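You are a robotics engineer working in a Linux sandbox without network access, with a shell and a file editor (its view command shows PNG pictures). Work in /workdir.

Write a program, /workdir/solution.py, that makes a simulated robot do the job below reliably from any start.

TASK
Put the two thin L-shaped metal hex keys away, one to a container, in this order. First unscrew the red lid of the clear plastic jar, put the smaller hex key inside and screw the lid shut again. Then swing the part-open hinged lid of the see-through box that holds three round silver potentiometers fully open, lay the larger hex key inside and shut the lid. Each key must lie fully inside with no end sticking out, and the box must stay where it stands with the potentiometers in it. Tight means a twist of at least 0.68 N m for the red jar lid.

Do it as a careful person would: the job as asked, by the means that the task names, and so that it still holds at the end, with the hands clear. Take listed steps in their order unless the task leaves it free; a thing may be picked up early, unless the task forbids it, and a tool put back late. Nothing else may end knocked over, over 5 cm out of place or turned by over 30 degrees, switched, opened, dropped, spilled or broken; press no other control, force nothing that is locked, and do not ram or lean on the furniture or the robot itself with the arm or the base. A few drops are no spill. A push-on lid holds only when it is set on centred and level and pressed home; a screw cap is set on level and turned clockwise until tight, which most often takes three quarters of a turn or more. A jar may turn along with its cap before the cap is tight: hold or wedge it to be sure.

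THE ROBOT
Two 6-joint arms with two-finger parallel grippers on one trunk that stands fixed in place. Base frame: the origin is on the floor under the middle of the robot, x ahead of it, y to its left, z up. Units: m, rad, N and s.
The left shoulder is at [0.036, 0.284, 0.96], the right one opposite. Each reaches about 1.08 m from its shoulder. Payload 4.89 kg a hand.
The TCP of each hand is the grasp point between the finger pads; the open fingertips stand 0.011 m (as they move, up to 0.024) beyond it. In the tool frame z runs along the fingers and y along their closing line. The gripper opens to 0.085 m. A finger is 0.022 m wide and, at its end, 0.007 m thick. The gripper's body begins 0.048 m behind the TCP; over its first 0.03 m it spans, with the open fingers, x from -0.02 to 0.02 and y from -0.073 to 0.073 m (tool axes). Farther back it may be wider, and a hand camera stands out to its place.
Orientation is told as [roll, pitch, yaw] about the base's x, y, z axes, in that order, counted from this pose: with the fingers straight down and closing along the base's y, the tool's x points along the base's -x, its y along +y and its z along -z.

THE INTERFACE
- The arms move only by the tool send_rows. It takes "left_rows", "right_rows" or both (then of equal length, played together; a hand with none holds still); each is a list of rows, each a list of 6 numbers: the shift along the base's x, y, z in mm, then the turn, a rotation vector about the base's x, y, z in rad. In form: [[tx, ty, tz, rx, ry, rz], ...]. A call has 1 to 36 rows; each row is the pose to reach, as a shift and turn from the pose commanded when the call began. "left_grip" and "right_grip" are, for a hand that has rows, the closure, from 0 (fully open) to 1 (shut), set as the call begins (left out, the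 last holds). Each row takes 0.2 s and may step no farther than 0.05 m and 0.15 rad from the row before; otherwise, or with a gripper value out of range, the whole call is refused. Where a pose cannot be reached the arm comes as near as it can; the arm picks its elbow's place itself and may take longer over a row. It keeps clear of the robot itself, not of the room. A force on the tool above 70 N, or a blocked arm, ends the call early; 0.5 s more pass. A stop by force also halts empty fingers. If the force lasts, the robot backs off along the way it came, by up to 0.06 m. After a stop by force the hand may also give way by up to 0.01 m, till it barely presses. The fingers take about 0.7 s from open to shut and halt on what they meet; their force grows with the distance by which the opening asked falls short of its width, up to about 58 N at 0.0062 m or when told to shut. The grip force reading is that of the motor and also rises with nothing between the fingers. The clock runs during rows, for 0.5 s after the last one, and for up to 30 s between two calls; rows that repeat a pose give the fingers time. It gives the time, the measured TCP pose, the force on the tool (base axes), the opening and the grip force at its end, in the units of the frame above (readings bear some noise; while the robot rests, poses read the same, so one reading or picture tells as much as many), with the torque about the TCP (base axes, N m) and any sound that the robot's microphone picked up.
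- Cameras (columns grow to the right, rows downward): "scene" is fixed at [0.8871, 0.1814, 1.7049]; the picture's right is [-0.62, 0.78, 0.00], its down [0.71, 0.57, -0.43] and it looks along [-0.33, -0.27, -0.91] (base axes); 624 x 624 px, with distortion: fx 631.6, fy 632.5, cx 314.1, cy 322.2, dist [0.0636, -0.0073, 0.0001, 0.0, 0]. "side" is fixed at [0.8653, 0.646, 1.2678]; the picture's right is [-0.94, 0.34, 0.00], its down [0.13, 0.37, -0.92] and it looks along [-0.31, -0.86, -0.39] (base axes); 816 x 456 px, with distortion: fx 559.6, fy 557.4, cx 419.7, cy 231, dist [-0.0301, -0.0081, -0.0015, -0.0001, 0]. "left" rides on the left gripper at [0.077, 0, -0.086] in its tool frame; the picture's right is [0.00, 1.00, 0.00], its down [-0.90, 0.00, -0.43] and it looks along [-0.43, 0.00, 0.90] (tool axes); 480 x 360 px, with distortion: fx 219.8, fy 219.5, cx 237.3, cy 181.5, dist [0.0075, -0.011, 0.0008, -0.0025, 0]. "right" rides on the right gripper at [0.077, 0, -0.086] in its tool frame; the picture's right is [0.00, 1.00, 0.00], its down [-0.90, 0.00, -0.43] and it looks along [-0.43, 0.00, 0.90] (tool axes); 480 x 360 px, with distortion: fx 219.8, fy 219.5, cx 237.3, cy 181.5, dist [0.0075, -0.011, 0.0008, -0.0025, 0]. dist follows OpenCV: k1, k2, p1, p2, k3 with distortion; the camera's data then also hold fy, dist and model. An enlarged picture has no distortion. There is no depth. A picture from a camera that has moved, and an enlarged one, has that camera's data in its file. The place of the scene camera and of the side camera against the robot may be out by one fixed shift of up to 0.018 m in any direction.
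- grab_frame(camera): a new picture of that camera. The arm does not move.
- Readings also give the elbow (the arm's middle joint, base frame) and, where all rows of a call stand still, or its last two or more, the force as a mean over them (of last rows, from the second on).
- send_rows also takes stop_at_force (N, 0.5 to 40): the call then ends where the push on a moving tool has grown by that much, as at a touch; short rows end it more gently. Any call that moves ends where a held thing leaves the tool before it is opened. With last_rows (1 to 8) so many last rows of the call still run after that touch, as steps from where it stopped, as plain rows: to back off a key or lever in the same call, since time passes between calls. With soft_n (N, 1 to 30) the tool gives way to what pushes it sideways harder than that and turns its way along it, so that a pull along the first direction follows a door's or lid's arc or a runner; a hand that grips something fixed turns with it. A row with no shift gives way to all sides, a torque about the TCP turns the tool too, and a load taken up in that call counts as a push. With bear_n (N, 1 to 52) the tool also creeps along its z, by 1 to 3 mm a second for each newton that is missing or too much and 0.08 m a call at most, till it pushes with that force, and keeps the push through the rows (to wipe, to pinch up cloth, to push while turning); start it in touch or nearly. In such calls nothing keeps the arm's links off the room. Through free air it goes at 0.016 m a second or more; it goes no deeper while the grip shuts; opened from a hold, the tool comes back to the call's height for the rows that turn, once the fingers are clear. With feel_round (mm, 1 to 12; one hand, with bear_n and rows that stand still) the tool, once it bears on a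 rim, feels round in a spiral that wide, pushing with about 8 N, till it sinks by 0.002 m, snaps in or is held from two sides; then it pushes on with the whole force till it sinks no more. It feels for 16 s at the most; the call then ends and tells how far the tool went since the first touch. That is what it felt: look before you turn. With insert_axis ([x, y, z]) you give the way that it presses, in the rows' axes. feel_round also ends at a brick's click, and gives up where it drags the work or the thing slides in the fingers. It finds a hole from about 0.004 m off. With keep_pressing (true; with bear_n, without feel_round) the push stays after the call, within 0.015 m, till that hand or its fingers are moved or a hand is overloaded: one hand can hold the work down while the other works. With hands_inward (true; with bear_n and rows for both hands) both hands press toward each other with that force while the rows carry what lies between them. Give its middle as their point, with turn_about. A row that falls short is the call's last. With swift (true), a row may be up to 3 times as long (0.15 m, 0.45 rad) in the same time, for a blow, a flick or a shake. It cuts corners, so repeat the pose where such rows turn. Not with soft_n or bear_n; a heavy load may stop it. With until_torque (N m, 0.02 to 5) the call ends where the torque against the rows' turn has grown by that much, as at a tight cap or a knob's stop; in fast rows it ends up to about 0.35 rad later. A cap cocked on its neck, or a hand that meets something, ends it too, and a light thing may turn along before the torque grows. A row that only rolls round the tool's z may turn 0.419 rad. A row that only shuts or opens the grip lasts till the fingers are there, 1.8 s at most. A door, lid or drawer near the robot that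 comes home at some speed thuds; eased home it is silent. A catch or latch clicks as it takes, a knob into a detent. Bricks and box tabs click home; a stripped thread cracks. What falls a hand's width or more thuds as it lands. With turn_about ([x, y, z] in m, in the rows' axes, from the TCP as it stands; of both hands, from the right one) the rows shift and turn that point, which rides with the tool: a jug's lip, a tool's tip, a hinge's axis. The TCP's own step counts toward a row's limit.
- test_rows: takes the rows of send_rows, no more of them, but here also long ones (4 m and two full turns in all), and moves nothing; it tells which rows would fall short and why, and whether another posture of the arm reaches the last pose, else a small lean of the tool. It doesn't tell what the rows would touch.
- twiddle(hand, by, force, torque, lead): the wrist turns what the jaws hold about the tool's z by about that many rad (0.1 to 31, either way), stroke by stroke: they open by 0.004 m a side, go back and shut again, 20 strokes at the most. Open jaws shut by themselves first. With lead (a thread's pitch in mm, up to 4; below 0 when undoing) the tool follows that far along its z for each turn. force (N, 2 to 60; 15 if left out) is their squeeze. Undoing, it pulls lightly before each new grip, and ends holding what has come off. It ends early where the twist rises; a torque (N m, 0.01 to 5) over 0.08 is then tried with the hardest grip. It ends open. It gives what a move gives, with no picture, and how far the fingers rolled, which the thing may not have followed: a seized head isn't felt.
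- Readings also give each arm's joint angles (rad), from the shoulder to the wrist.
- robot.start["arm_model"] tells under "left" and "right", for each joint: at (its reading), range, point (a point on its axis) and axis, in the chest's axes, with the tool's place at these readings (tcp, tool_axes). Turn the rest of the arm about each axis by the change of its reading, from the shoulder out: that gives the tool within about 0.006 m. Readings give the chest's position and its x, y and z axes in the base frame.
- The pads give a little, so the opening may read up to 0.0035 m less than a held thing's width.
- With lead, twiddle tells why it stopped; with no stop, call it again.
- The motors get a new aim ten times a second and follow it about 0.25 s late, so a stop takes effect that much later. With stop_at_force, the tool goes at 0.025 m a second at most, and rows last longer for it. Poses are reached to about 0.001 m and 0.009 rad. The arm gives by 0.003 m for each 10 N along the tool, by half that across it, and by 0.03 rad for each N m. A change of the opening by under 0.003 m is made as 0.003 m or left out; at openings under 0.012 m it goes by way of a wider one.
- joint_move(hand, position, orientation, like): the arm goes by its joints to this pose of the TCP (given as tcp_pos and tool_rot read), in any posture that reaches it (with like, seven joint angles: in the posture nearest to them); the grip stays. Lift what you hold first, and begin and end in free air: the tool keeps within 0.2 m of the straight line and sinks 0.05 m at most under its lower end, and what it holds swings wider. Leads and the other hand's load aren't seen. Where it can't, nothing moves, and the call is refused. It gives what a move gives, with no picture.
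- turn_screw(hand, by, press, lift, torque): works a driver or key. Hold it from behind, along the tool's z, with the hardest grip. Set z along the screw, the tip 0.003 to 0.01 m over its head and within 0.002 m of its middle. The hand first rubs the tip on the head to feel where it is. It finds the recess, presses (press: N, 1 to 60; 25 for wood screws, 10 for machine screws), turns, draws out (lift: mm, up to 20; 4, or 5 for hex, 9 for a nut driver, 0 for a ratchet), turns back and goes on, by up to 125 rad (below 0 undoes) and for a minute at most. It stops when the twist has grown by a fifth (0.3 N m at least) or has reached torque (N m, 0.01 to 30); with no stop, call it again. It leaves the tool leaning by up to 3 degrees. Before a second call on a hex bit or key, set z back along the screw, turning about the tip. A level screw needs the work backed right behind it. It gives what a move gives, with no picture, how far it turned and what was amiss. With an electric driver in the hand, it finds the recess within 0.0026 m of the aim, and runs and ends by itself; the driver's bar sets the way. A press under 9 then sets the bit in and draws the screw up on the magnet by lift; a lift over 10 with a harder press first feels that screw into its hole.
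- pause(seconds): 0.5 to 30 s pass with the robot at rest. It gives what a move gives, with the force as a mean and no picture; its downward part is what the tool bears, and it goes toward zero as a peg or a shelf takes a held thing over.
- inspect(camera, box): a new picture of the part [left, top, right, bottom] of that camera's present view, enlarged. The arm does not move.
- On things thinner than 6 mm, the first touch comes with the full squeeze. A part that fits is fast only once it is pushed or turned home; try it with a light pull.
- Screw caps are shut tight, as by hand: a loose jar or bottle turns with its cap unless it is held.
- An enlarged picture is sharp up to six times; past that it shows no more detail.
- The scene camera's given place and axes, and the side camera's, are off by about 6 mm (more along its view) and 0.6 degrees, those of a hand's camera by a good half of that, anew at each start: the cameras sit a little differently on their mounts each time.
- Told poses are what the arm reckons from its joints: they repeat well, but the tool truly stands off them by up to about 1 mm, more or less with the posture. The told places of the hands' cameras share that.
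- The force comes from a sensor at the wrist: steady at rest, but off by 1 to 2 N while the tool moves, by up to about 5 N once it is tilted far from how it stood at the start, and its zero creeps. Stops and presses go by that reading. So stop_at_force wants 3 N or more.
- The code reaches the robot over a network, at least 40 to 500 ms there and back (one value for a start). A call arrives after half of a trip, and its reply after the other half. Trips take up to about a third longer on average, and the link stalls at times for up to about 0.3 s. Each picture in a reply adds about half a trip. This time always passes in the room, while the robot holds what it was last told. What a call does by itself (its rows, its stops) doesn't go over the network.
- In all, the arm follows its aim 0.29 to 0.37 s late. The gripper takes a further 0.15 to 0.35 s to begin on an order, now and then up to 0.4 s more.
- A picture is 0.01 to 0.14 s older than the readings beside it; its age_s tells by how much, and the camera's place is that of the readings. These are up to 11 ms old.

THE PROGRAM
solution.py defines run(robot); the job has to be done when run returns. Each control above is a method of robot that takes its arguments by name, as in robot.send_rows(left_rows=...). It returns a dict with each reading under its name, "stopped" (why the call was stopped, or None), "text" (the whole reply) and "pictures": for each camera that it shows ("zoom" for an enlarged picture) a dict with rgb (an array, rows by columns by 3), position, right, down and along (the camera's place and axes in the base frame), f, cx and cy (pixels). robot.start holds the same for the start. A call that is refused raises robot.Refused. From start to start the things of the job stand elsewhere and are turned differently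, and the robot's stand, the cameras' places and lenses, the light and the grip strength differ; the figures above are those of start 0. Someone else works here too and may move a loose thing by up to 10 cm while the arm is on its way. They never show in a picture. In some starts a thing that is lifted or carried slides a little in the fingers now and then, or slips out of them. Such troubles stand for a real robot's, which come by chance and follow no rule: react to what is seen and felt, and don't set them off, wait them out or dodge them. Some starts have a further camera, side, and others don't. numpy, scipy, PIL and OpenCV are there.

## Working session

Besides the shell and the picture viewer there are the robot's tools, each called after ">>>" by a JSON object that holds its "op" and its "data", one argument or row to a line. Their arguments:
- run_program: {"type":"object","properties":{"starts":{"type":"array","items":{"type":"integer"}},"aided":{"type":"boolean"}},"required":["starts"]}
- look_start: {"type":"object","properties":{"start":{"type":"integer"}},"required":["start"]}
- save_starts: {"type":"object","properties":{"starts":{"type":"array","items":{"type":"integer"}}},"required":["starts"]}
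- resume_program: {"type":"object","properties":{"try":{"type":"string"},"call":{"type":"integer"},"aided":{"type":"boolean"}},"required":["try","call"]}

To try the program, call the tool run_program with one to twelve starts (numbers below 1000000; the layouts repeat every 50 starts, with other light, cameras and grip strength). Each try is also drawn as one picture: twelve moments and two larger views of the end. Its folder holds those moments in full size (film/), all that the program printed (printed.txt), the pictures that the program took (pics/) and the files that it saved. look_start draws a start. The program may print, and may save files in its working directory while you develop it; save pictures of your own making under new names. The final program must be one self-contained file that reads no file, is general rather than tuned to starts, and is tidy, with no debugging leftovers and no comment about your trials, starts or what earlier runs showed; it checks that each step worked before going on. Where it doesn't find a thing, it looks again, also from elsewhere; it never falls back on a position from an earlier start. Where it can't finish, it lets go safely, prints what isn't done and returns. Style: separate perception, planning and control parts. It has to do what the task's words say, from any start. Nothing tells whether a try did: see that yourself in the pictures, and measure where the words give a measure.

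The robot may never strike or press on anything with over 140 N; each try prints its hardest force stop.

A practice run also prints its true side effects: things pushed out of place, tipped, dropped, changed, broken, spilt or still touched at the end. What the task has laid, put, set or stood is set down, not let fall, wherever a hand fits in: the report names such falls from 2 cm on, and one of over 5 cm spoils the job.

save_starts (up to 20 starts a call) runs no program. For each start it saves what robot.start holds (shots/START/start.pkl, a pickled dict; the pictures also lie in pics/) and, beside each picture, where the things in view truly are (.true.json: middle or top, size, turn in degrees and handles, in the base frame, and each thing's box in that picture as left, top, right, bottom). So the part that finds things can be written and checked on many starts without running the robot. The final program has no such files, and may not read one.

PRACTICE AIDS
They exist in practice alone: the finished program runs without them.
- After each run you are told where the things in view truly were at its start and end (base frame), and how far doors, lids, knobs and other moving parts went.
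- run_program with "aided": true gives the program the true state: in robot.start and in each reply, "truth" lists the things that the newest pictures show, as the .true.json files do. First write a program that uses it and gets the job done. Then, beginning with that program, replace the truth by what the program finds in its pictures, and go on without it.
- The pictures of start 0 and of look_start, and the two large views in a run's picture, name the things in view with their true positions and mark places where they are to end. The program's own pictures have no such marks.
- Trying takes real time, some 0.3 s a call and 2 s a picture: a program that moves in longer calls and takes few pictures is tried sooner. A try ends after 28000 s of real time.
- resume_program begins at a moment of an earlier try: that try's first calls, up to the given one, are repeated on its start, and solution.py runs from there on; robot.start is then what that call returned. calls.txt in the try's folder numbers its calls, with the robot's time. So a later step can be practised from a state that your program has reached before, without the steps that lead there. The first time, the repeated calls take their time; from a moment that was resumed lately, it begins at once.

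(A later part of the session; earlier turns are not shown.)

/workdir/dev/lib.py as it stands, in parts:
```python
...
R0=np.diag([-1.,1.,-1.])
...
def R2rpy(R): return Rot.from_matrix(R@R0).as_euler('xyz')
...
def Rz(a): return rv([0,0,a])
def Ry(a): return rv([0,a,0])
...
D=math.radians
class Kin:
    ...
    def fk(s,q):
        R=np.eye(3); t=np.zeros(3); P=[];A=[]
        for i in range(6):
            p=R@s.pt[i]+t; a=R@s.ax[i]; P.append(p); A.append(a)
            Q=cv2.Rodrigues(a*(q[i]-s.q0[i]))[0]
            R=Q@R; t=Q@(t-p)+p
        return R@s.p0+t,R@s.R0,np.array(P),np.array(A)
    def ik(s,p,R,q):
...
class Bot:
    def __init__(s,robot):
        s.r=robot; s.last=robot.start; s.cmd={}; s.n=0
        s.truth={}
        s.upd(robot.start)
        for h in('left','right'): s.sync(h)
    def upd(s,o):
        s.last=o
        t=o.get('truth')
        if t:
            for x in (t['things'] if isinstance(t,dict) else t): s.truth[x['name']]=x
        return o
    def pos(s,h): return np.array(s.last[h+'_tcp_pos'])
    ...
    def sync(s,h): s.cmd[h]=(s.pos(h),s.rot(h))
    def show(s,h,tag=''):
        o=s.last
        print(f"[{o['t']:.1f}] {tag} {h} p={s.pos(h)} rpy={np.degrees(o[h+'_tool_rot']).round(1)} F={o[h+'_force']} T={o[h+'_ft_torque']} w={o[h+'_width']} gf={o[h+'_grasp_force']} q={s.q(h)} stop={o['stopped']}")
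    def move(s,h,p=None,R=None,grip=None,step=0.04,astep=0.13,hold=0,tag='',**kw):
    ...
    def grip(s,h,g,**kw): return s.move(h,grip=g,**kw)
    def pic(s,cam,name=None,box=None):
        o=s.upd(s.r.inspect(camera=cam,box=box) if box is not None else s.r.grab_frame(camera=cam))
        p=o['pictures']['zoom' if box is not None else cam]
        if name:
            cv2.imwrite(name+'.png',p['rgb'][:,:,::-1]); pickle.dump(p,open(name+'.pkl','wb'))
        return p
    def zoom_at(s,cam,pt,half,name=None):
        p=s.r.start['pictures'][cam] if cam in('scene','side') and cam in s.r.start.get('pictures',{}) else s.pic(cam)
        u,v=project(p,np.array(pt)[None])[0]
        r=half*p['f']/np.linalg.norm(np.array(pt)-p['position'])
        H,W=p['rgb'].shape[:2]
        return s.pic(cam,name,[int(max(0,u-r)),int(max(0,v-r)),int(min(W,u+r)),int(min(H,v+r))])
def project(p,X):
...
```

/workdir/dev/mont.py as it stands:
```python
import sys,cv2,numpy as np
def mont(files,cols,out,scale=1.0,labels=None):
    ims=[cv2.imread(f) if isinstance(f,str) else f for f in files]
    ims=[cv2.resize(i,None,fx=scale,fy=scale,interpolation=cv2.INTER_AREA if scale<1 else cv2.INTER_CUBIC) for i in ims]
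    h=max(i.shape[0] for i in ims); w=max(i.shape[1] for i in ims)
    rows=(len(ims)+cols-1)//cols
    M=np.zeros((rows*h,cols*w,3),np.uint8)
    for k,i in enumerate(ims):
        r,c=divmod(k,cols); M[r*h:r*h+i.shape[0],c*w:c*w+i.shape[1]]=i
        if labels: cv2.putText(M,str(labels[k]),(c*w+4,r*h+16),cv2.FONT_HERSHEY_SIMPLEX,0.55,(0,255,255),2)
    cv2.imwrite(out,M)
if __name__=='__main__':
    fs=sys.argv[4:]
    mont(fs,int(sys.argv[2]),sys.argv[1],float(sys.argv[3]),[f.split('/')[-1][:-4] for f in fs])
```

View /workdir/runs/004_start0/film.png

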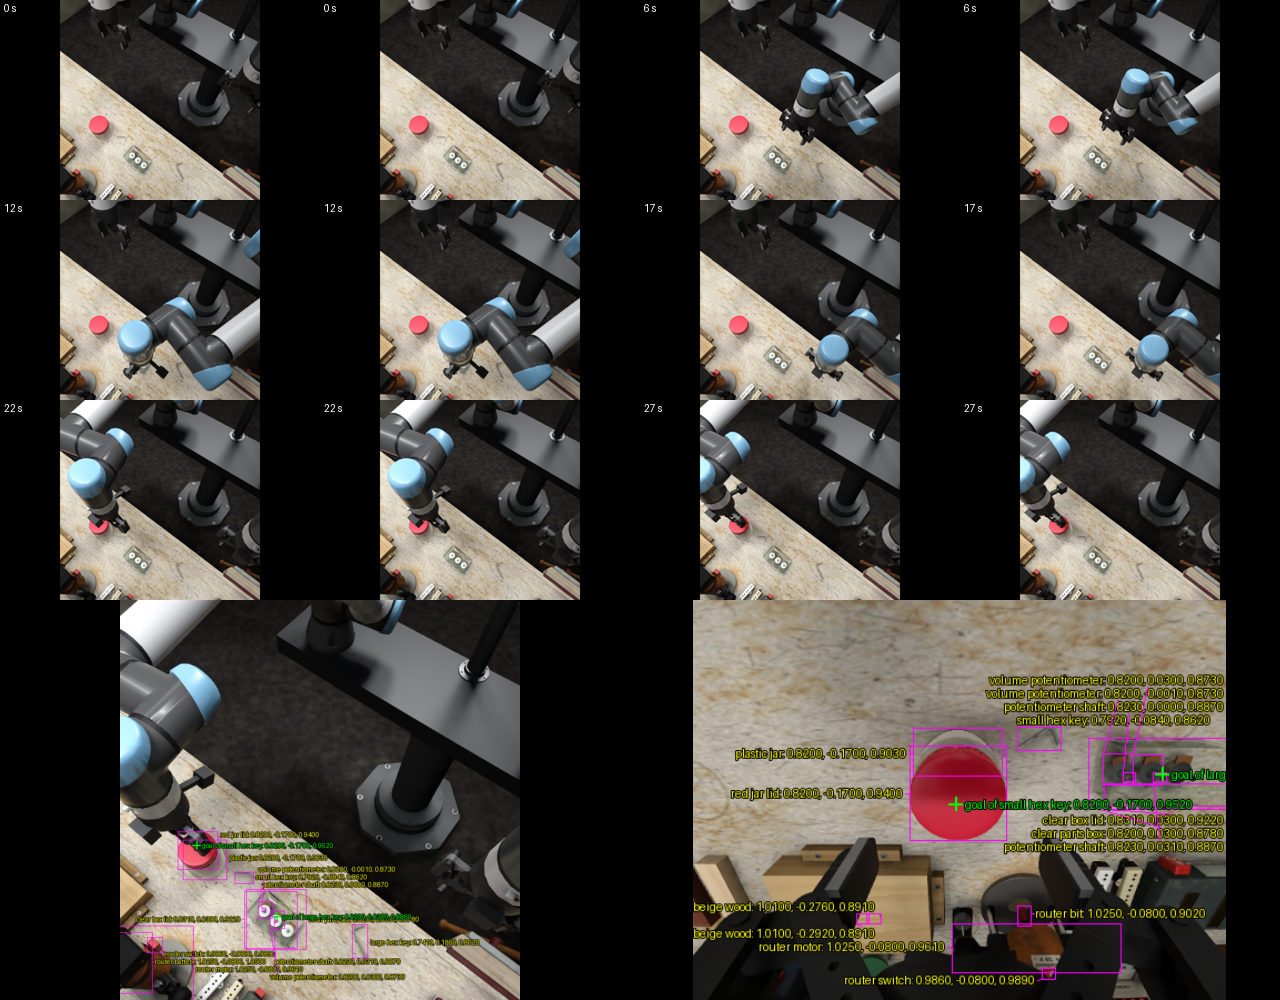

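View /workdir/dev/m1.png

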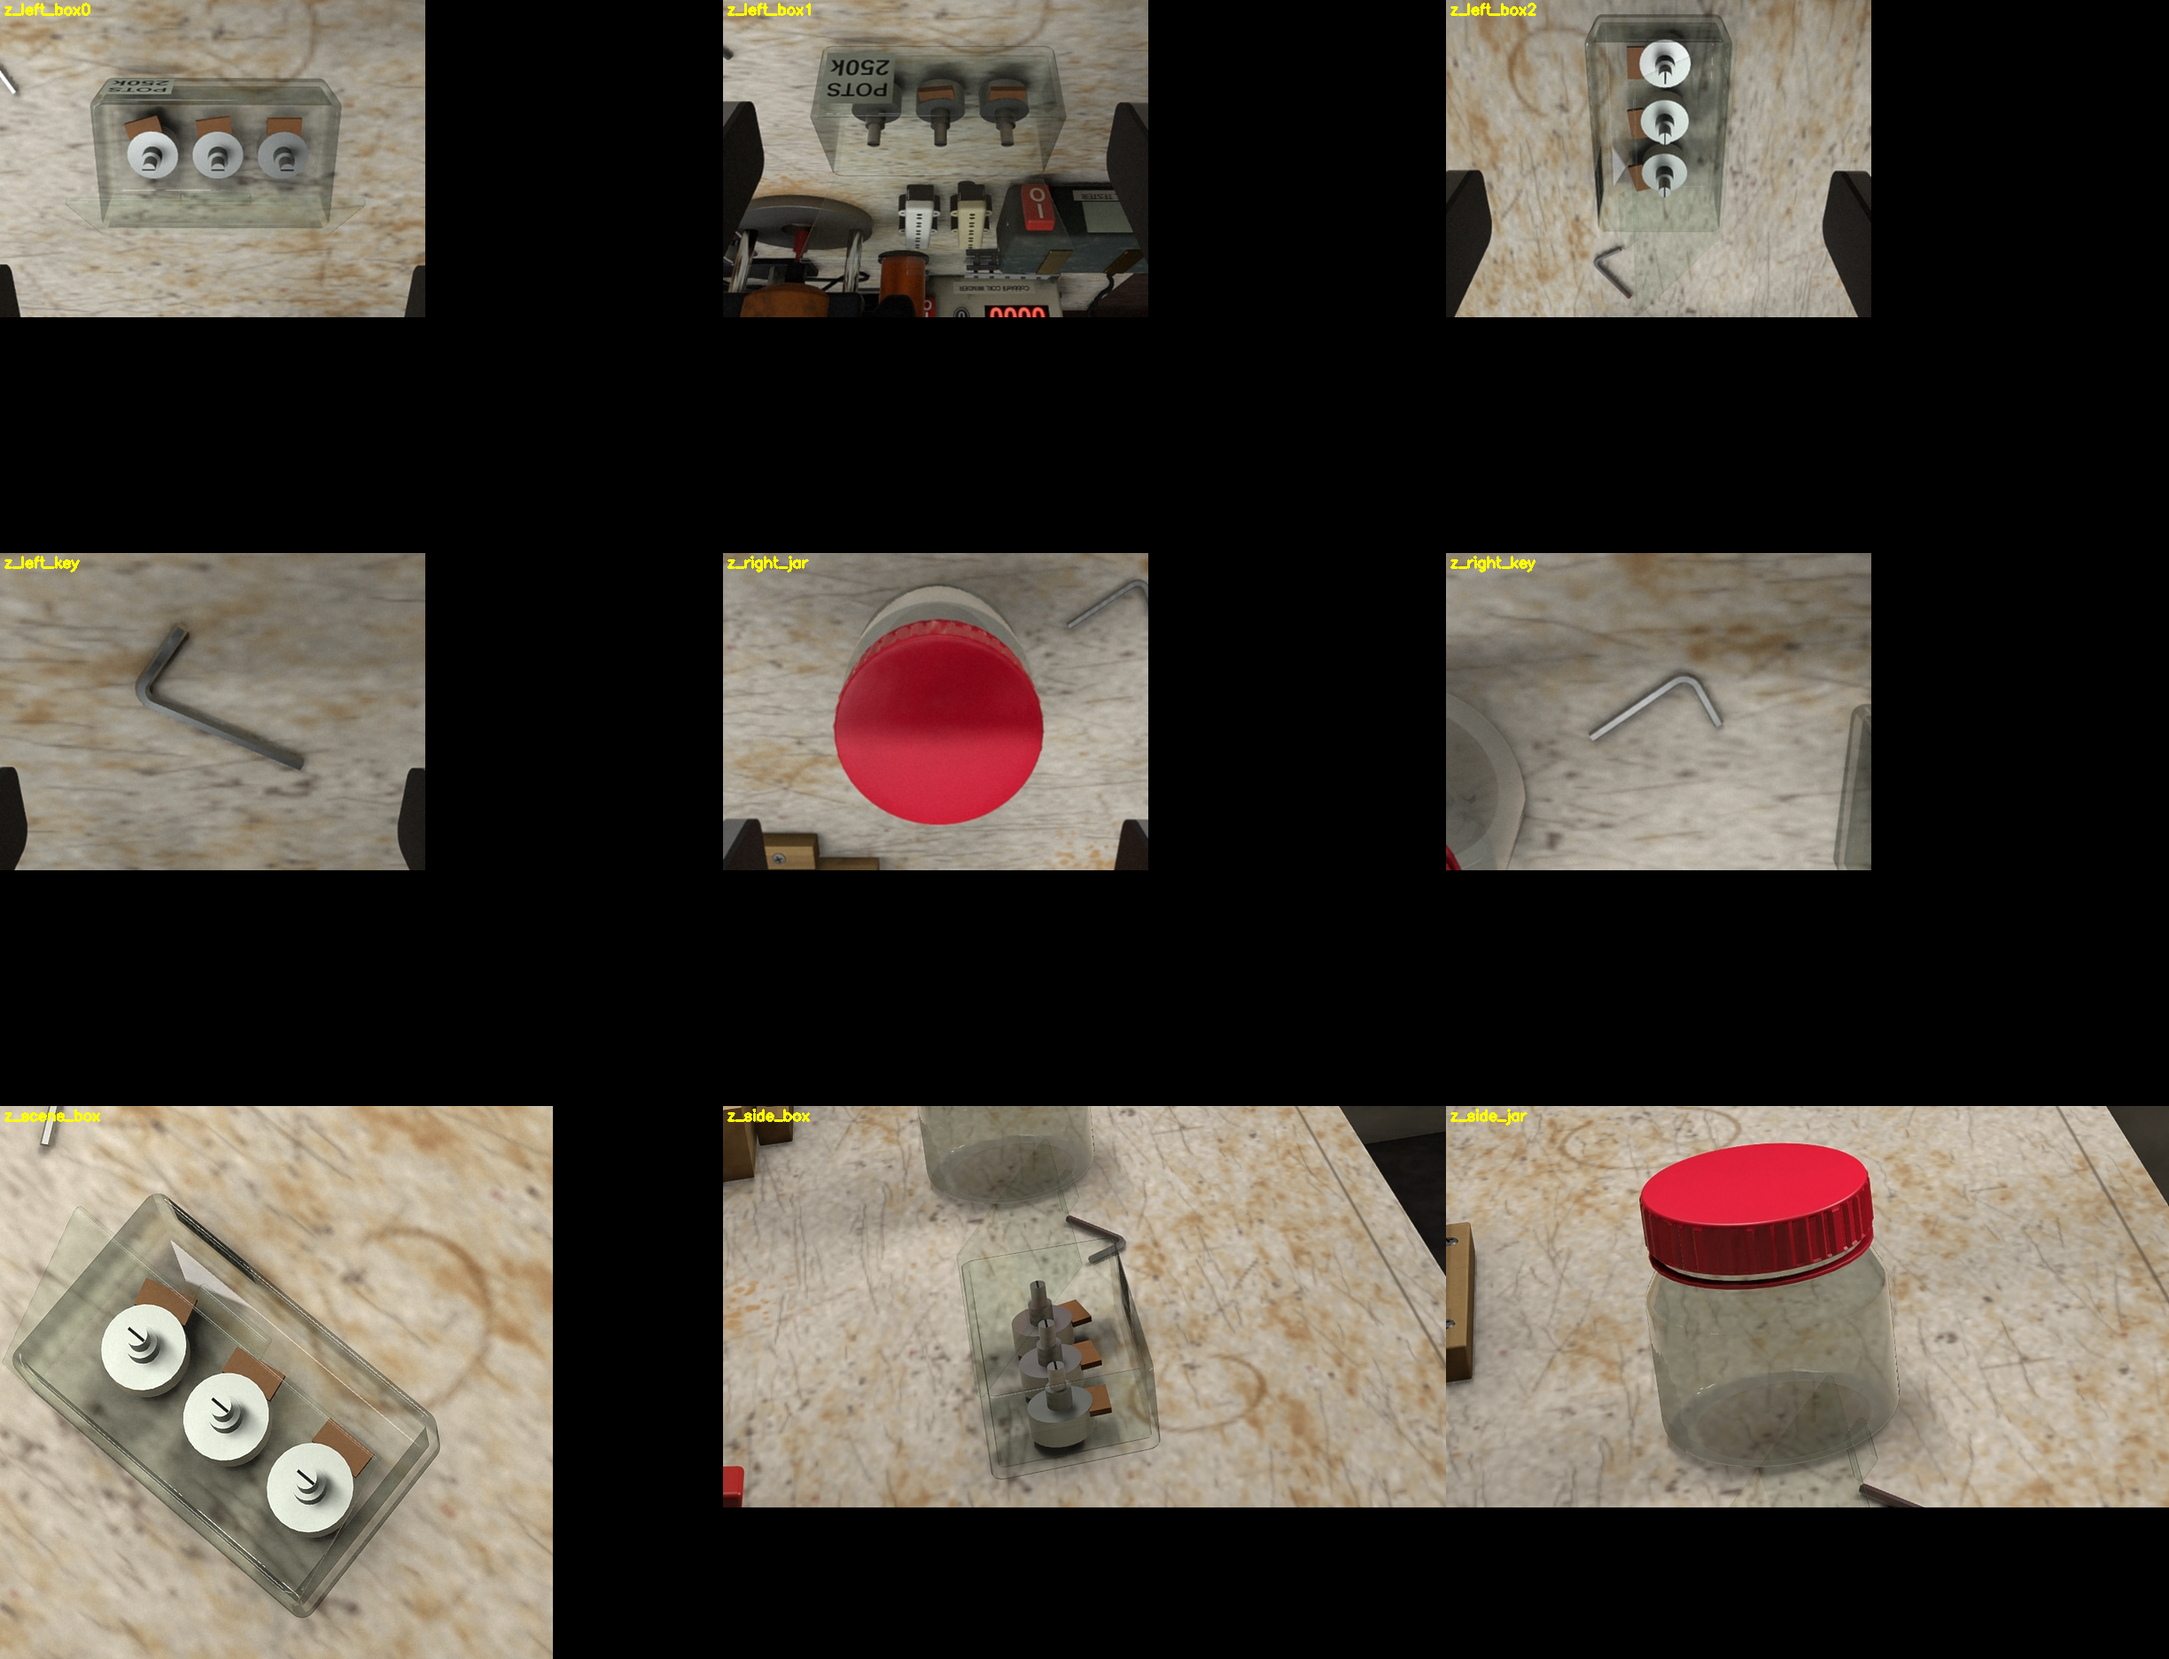

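```bash
cd /workdir; cat > dev/rect.py <<'E'
import sys; sys.path.insert(0,'/workdir/dev')
from lib import *
def rect(p,c,half,z,res=0.0002,grid=True):
    n=int(2*half/res)
    r,cc=np.mgrid[0:n,0:n]
    X=np.stack([c[0]+half-r*res,c[1]+half-cc*res,np.full(r.shape,z)],-1)
    uv=project(p,X).astype(np.float32)
    im=cv2.remap(p['rgb'][:,:,::-1],uv[...,0],uv[...,1],cv2.INTER_CUBIC)
    if grid:
        for k in range(0,n,int(round(0.01/res))):
            for j in range(0,n,int(round(0.01/res))):
                cv2.drawMarker(im,(k,j),(255,0,0),cv2.MARKER_CROSS,5,1)
    return im
E
python3 -c "
import sys; sys.path.insert(0,'dev')
from rect import *
from mont import mont
L=lambda n: pickle.load(open('runs/004_start0/'+n+'.pkl','rb'))
mont([rect(L('z_left_key'),[0.741,0.186],0.06,0.862),rect(L('z_right_key'),[0.792,-0.084],0.06,0.862),rect(L('z_left_box0'),[0.82,0.03],0.06,0.896),rect(L('z_left_box0'),[0.82,0.03],0.06,0.876),rect(L('z_left_box2'),[0.82,0.03],0.06,0.876),rect(L('z_right_jar'),[0.82,-0.17],0.06,0.949)],3,'dev/m1.png')
a=cv2.imread('runs/004_start0/z_side_box.png'); b=cv2.imread('runs/004_start0/z_left_box1.png')
cl=cv2.createCLAHE(4,(4,4))
f=lambda i: cv2.merge([cl.apply(c) for c in cv2.split(i)])
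mont([cv2.resize(f(a[:,200:600]),None,fx=2.2,fy=2.2),cv2.resize(f(b),None,fx=2,fy=2)],2,'dev/m2.png')
"
```

```text
(no output)
```

View /workdir/dev/m1.png

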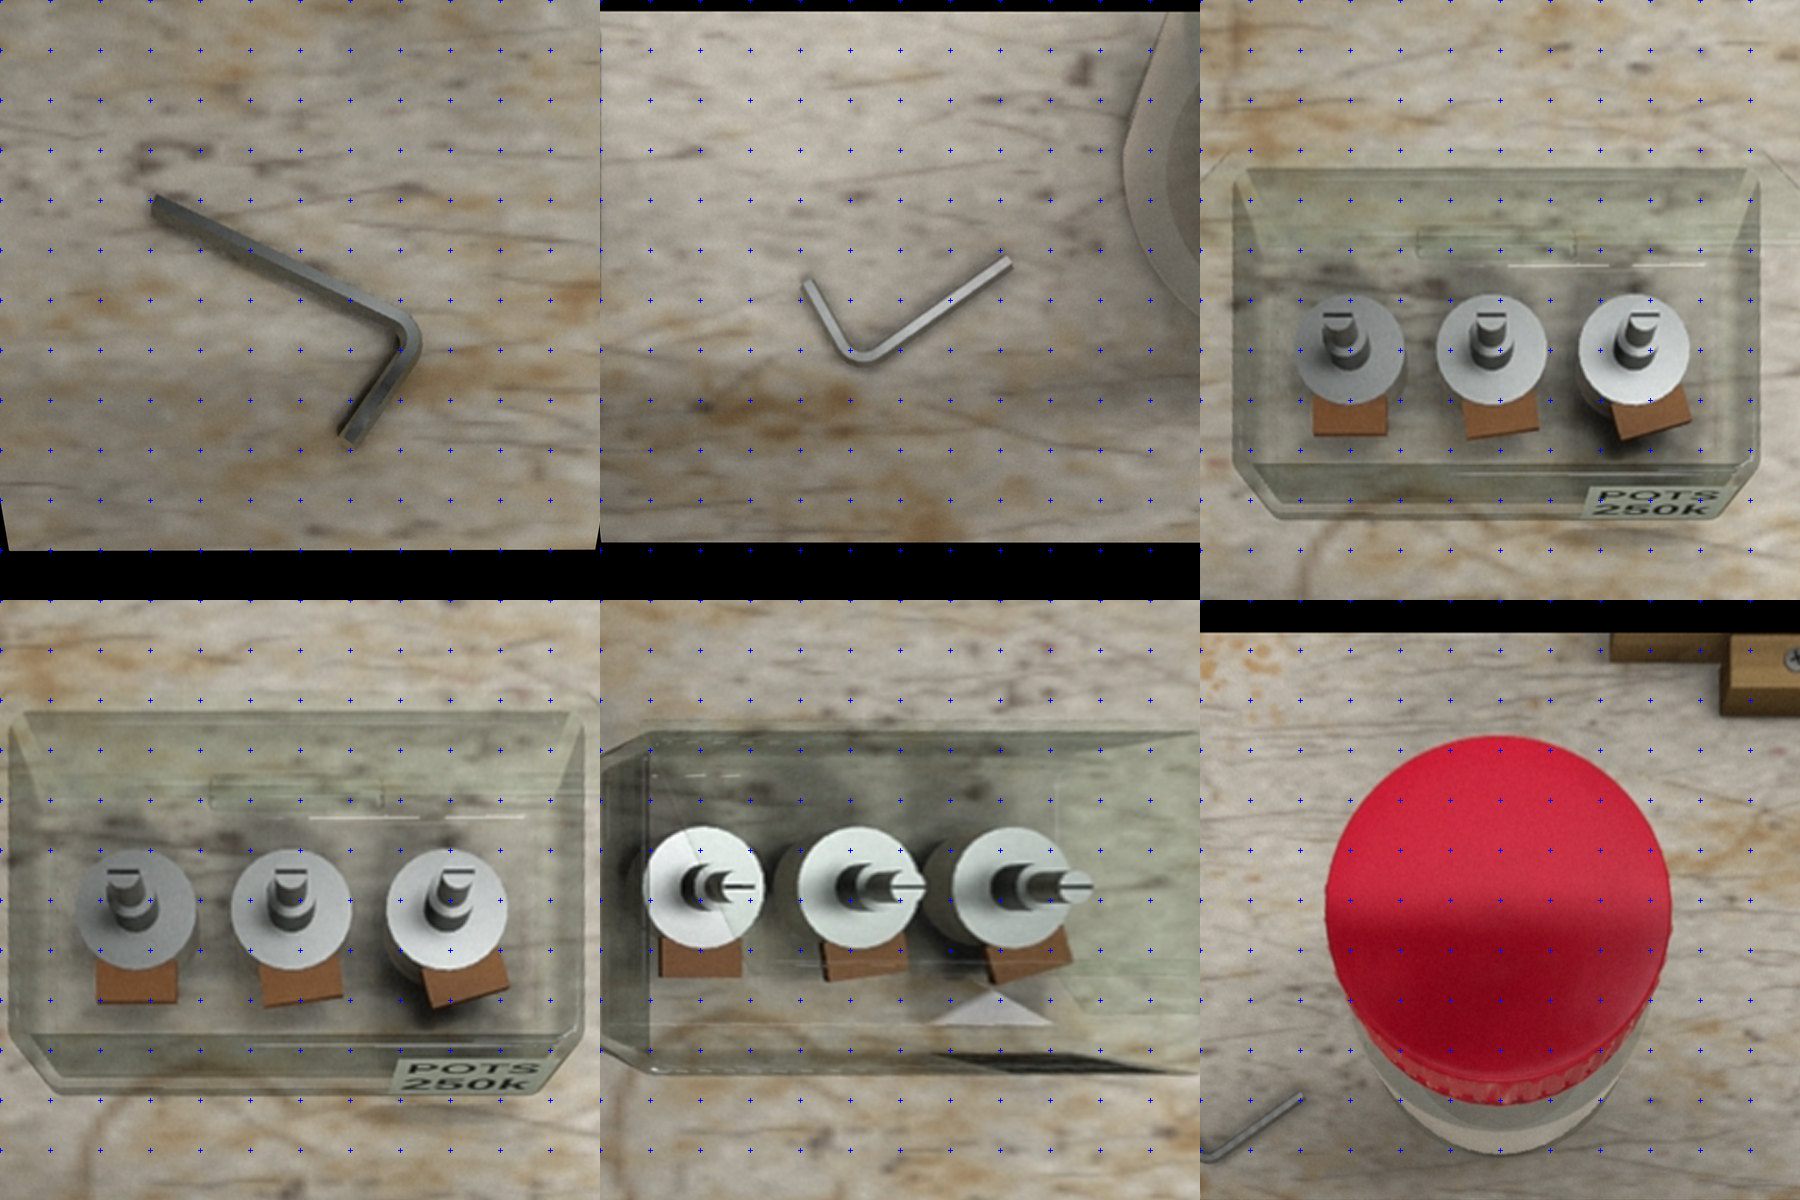

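View /workdir/dev/m2.png

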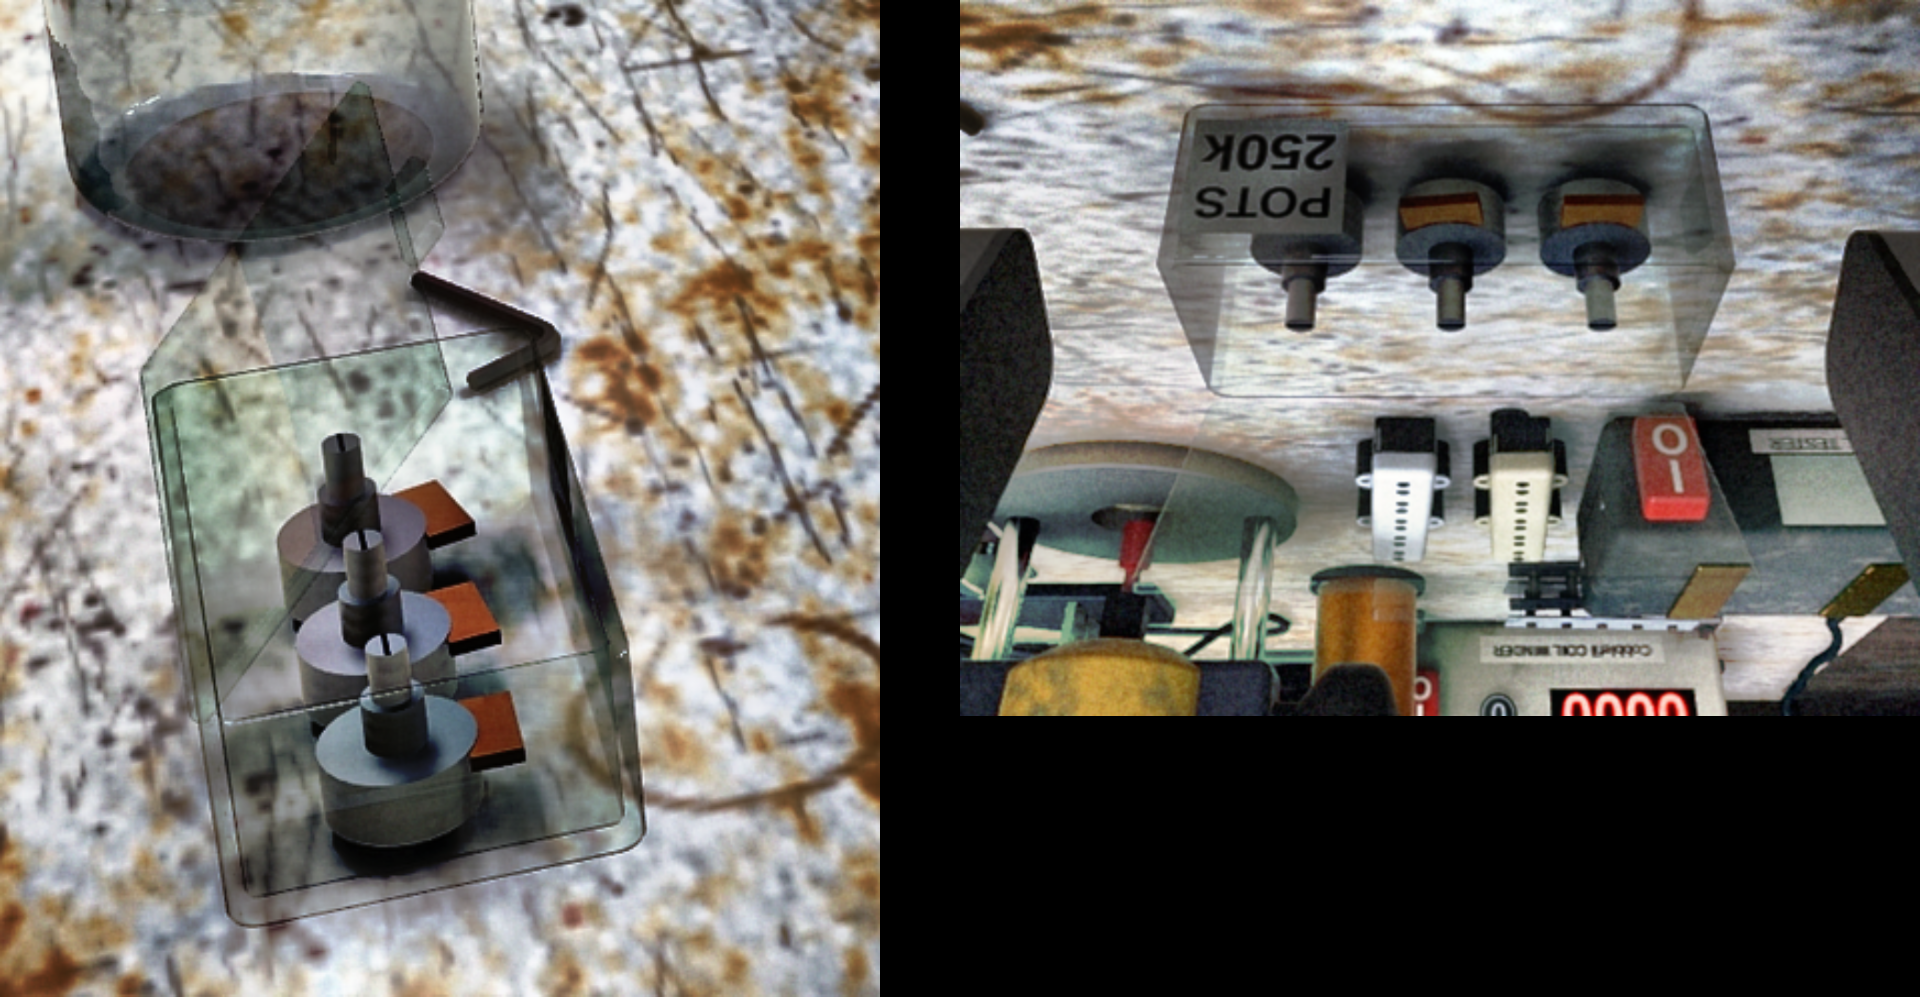

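```bash
cd /workdir; cat > dev/k1.py <<'E'
import sys; sys.path.insert(0,'dev')
from lib import *
st=pickle.load(open('shots/0/start.pkl','rb'))
ch=np.array(st['chest position'])
K={h:Kin(st['arm_model'][h],ch) for h in('left','right')}
k=K['left']
for jar in [(0.82,-0.17),(0.87,-0.22),(0.77,-0.12),(0.92,-0.27)]:
  for psi in (0,-20,-35,-50):
    R=Rz(D(psi))@Ry(D(-78))@Rz(np.pi)@R0
    p=np.array([*jar,0.895])
    q,ok=k.ik(p,R,[0.6,0.6,1.2,0.3,-1.5,0])
    pp,RR,P,A=k.fk(q)
    print(jar,psi,ok,q,'w1',P[3],P[4],P[5])
E
python3 dev/k1.py
cat > dev/e2.py <<'E'
def run(robot):
    b=Bot(robot)
    ch=np.array(robot.start['chest position'])
    K={h:Kin(robot.start['arm_model'][h],ch) for h in('left','right')}
    T=b.truth
    jar=np.array(T['plastic jar']['centre'])
    R=Rz(D(-25))@Ry(D(-80))@Rz(np.pi)@R0
    a=R[:,2]
    hold=np.r_[jar[:2],0.895]-a*0.003
    pre=hold-a*0.12+[0,0,0.12]
    q,ok=K['left'].ik(pre,R,[0.6,0.6,1.2,0.3,-1.5,0]); print(q,ok)
    try:
        o=b.upd(robot.joint_move(hand='left',position=list(pre),orientation=list(R2rpy(R)),like=[q[0],q[1],0,*q[2:]]))
        print(o['text'])
    except robot.Refused as e:
        print('refused',e); return
    b.sync('left'); b.show('left')
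    b.move('left',hold-a*0.09,R)
    b.pic('left','l_pre')
    b.move('left',hold,R,step=0.01,stop_at_force=5)
    b.grip('left',1.0)
    b.pic('left','l_hold')
    b.zoom_at('side',jar+[-0.05,0,0.05],0.16,'z_side_hold')
    b.zoom_at('scene',jar+[-0.05,0,0.05],0.16,'z_scene_hold')
    print(b.truth['plastic jar'])
    Rr=Rz(D(-25))@R0
    top=np.r_[jar[:2],0.949]
    o=robot.test_rows(right_rows=[list(np.r_[(top+[0,0,0.1]-b.pos('right'))*1000,0,0,D(a)]) for a in (0,-25,-60,-90,-120,-150,-170)]);print(o['text'])
    for dz in (0.0,):
        o=robot.test_rows(right_rows=[list(np.r_[(top+[0,0,0.1]-b.pos('right'))*1000,0,0,D(60)])]+[list(np.r_[(top+[0,0,dz]-b.pos('right'))*1000,0,0,D(a)]) for a in (60,90,120,150,120,90,60,30,0,-25,-60,-90,-120,-150)]);print(o['text'])
    b.move('right',top+[0,0,0.11],Rz(D(140))@R0)
    b.zoom_at('side',jar+[-0.05,0,0.12],0.16,'z_side_hold2')
    b.move('right',top+[0,0,0.0],step=0.01,stop_at_force=5)
    b.zoom_at('side',jar+[-0.03,0,0.08],0.14,'z_side_hold3')
    b.zoom_at('scene',jar+[-0.05,0,0.05],0.16,'z_scene_hold3')
E
cat dev/lib.py dev/e2.py > solution.py
```

```text
(0.82, -0.17) 0 True [ 0.6744  1.3203  0.3106 -0.2056 -2.2279  0.1645] w1 [ 0.683  -0.0871  1.0417] [ 0.6037 -0.1863  1.0418] [ 0.6811 -0.1699  0.9245]
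(0.82, -0.17) -20 True [ 0.5761  1.0809  0.7927  0.088  -1.7928  0.0479] w1 [0.6846 0.0059 1.043 ] [ 0.6155 -0.1006  1.043 ] [ 0.6895 -0.1225  0.9245]
(0.82, -0.17) -35 True [ 0.4904  1.0352  0.8838  0.1373 -1.4531 -0.0253] w1 [0.7043 0.068  1.043 ] [ 0.6445 -0.044   1.0431] [ 0.7062 -0.0903  0.9245]
(0.82, -0.17) -50 True [ 0.4078  1.0623  0.8312  0.0891 -1.117  -0.104 ] w1 [0.7395 0.1187 1.0426] [0.6891 0.0022 1.0426] [ 0.7307 -0.0636  0.9245]
(0.87, -0.22) 0 False [ 0.6823  1.5447  0.0349 -0.5538 -2.2258  0.1742] w1 [ 0.6898 -0.1007  0.9676] [ 0.6097 -0.1993  0.9676] [ 0.6588 -0.1607  0.8408]
(0.87, -0.22) -20 False [ 0.5949  1.4629  0.0349 -0.3238 -1.8116  0.0535] w1 [ 0.73   -0.0419  1.0343] [ 0.6588 -0.1471  1.0344] [ 0.7296 -0.1662  0.9134]
(0.87, -0.22) -35 True [ 0.5167  1.3389  0.269  -0.1733 -1.4787 -0.0198] w1 [0.757  0.0159 1.0431] [ 0.6942 -0.0945  1.0431] [ 0.7562 -0.1403  0.9245]
(0.87, -0.22) -50 False [ 0.4409  1.461   0.0349 -0.3214 -1.1493 -0.0954] w1 [0.7928 0.0664 1.0359] [ 0.7386 -0.0485  1.0359] [ 0.7791 -0.1128  0.9167]
(0.77, -0.12) 0 True [ 0.6634  1.0287  0.9001  0.0944 -2.2172  0.1609] w1 [ 0.632  -0.0359  1.0418] [ 0.5538 -0.136   1.0419] [ 0.6311 -0.12    0.9245]
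(0.77, -0.12) -20 True [ 0.5537  0.8921  1.1666  0.274  -1.771   0.043 ] w1 [0.6324 0.0578 1.043 ] [ 0.5656 -0.0502  1.043 ] [ 0.6395 -0.0725  0.9245]
(0.77, -0.12) -35 True [ 0.4585  0.8598  1.2294  0.3065 -1.4218 -0.0321] w1 [0.6511 0.1204 1.043 ] [0.595  0.0065 1.0431] [ 0.6562 -0.0403  0.9245]
(0.77, -0.12) -50 True [ 0.3679  0.8832  1.1854  0.2596 -1.0781 -0.1145] w1 [0.6855 0.1714 1.0425] [0.6398 0.0529 1.0425] [ 0.6806 -0.0136  0.9245]
(0.92, -0.27) 0 False [ 0.6811  1.8275  0.0349 -1.0133 -2.2049  0.148 ] w1 [ 0.6668 -0.0809  0.7393] [ 0.5869 -0.1795  0.7393] [ 0.5657 -0.0861  0.6353]
(0.92, -0.27) -20 False [ 0.604   1.761   0.0349 -0.7083 -1.8071  0.0511] w1 [ 0.7142 -0.04    0.7921] [ 0.6421 -0.1445  0.7921] [ 0.6369 -0.1125  0.6545]
(0.92, -0.27) -35 False [ 0.5359  1.7409  0.0349 -0.648  -1.4948 -0.0129] w1 [0.7468 0.0039 0.8082] [ 0.682  -0.1053  0.8082] [ 0.6697 -0.1069  0.6674]
(0.92, -0.27) -50 False [ 0.4687  1.7532  0.0349 -0.6914 -1.1834 -0.0796] w1 [0.7714 0.0519 0.7983] [ 0.7141 -0.0614  0.7983] [ 0.6775 -0.0852  0.6638]
```

>>> {"op": "run_program", "data": {
  "starts": [0],
  "aided": true
}}

```text
start 0: the program crashed; ended at 14 s after 8 calls; force stops 0; side effects: jar is still touched; picture: runs/005_start0/film.png
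truly, at the start (base frame, m): plastic jar middle [0.82, -0.17, 0.903], turned -90.0 degrees; small hex key middle [0.792, -0.084, 0.862], turned 159.0 degrees; clear box lid middle [0.831, 0.03, 0.922], turned to 49.7 degrees (shut 0.0, open 120.0); large hex key middle [0.741, 0.186, 0.862], turned -84.0 degrees; clear parts box middle [0.82, 0.03, 0.878], turned -90.0 degrees; red jar lid middle [0.82, -0.17, 0.94], turned -90.0 degrees; tape hook middle [0.743, 0.352, 0.872], slid to -0.0 (shut 0.0, open 0.045); small tape measure middle [0.765, 0.384, 0.873], turned -90.0 degrees; vice jaw middle [0.621, 0.42, 0.812], slid to -0.0 (shut 0.0, open 0.1); potentiometer shaft middle [0.823, 0.062, 0.887], turned to -0.0 degrees (shut 0.0, open 300.0); volume potentiometer middle [0.82, 0.062, 0.873], turned -90.0 degrees; potentiometer shaft middle [0.823, 0.031, 0.887], turned to 0.0 degrees (shut 0.0, open 300.0); potentiometer shaft middle [0.823, 0.0, 0.887], turned to -0.0 degrees (shut 0.0, open 300.0)
truly, at the end (base frame, m): plastic jar middle [0.82, -0.171, 0.903], turned -90.0 degrees; small hex key middle [0.792, -0.084, 0.862], turned 159.0 degrees; clear box lid middle [0.831, 0.03, 0.922], turned to 49.7 degrees (shut 0.0, open 120.0); large hex key middle [0.741, 0.186, 0.862], turned -84.0 degrees; clear parts box middle [0.82, 0.03, 0.878], turned -90.0 degrees; red jar lid middle [0.82, -0.171, 0.94], turned -90.0 degrees; potentiometer shaft middle [0.823, 0.0, 0.887], turned to -0.0 degrees (shut 0.0, open 300.0); volume potentiometer middle [0.82, -0.001, 0.873], turned -74.0 degrees; potentiometer shaft middle [0.823, 0.031, 0.887], turned to 0.0 degrees (shut 0.0, open 300.0); volume potentiometer middle [0.82, 0.03, 0.873], turned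 -82.0 degrees; router switch middle [0.986, -0.08, 0.989], turned to -12.0 degrees (shut -12.0, open 12.0); potentiometer shaft middle [0.823, 0.062, 0.887], turned to -0.0 degrees (shut 0.0, open 300.0); volume potentiometer middle [0.82, 0.062, 0.873], turned -90.0 degrees; beige wood middle [1.01, -0.276, 0.891], slid to 0.0 (shut 0.0, open 0.012); router bit middle [1.025, -0.08, 0.902], turned to -0.0 degrees (shut 0.0, open 360.0); cordless plunge router middle [1.025, -0.08, 0.92], turned -90.0 degrees
truly, parts that move: clear box lid turns from 0 (shut) to 120 (open) degrees: 49.7 at the start, 49.7 to 49.7 on the way, 49.7 at the end; tape hook slides from 0 (shut) to 45 (open) mm: -0 at the start, -0 to -0 on the way, -0 at the end; vice jaw slides from 0 (shut) to 100 (open) mm: -0 at the start, -0 to -0 on the way, -0 at the end; potentiometer shaft turns from 0 (shut) to 300 (open) degrees: -0 at the start, -0 to -0 on the way, -0 at the end; potentiometer shaft turns from 0 (shut) to 300 (open) degrees: 0 at the start, 0 to 0 on the way, 0 at the end; potentiometer shaft turns from 0 (shut) to 300 (open) degrees: -0 at the start, -0 to -0 on the way, -0 at the end; router switch turns from -12 (shut) to 12 (open) degrees: -12 at the start, -12 to -12 on the way, -12 at the end; router motor slides from 0 (shut) to 22 (open) mm: -0 at the start, -0 to -0 on the way, -0 at the end
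[ 0.5708  0.6253  1.2772  0.1556 -1.7032  0.0233] True
t: 4.6
left_tcp_pos: [0.7101, -0.1191, 1.0361]
left_tool_rot: [0.011, 1.393, 2.712]
left_force: [-5.4, -0.9, -1.7]
left_ft_torque: [-0.14, -0.3, 0.48]
left_width: 0.085
left_grasp_force: 0.1
left_joint angles: [0.569, 0.627, 0.0, 1.276, 0.152, -1.696, 0.024]
left_elbow: [0.266, 0.2798, 1.3041]
right_tcp_pos: [0.583, -0.2496, 1.1641]
right_tool_rot: [0.0, 0.0, -0.002]
right_force: [0.2, 0.1, 0.1]
right_ft_torque: [-0.05, 0.03, 0.02]
right_width: 0.085
right_grasp_force: 0.0
right_joint angles: [0.068, 0.099, 0.0, 1.41, 1.51, 1.571, 0.07]
right_elbow: [0.1019, -0.4099, 1.383]
chest position: [0.0001, -0.0001, 0.9599]
chest axes: [[1.0, 0.0, 0.0], [0.0, 1.0, 0.0], [0.0, 0.0, 1.0]]
[4.6]  left p=[ 0.7101 -0.1191  1.0361] rpy=[  0.6  79.8 155.4] F=[-5.4, -0.9, -1.7] T=[-0.14, -0.3, 0.48] w=0.085 gf=0.1 q=[ 0.569  0.627  1.276  0.152 -1.696  0.024] stop=None
[6.2]  left p=[ 0.7369 -0.1312  0.9111] rpy=[ -0.3  80.3 154.9] F=[-6.0, -0.7, -2.3] T=[-0.19, -0.38, 0.52] w=0.085 gf=0.1 q=[ 0.565  0.819  1.288  0.365 -1.702  0.021] stop=None
[10.8]  left p=[ 0.8082 -0.1639  0.898 ] rpy=[  0.   79.9 155.2] F=[-5.4, -1.5, -0.5] T=[-0.13, -0.24, 0.54] w=0.085 gf=0.0 q=[ 0.552  1.012  0.942  0.208 -1.686  0.021] stop=stopped in row 9 (left hand): the force on the tool changed by as much as was asked; the commanded pose now lies on the row's line, as far along as the tool got
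[13.1]  left p=[ 0.8078 -0.1638  0.898 ] rpy=[  0.1  79.9 155.2] F=[-5.8, -1.4, -2.1] T=[-0.15, -0.38, 0.57] w=0.0784 gf=56.9 q=[ 0.552  1.012  0.942  0.206 -1.686  0.021] stop=None
{'name': 'plastic jar', 'centre': [0.82, -0.171, 0.903], 'size': [0.08, 0.08, 0.086], 'yaw': -90.0, 'tilt': 0, 'foot_top_z': [0.86, 0.946]}
Traceback (most recent call last):
  File "solution.py", line 126, in run
    o=robot.test_rows(right_rows=[list(np.r_[(top+[0,0,0.1]-b.pos('right'))*1000,0,0,D(a)]) for a in (0,-25,-60,-90,-120,-150,-170)]);print(o['text'])
                                                            ~~~~~^^^^^^^^^
  File "solution.py", line 51, in pos
    def pos(s,h): return np.array(s.last[h+'_tcp_pos'])
                                  ~~~~~~^^^^^^^^^^^^^^
KeyError: 'right_tcp_pos'
```

```bash
cd /workdir; sed -i 's/^        s.last=o$/        s.last={**s.last,**o}/' dev/lib.py; sed -i "s/p=s.r.start\['pictures'\]\[cam\] if cam in('scene','side') and cam in s.r.start.get('pictures',{}) else s.pic(cam)/p=s.fixed.get(cam) or s.pic(cam)\n        if cam in('scene','side'): s.fixed[cam]=p/; s/s.truth={}/s.truth={}; s.fixed={}/" dev/lib.py; cat dev/lib.py dev/e2.py > solution.py
```

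```text
(no output)
```

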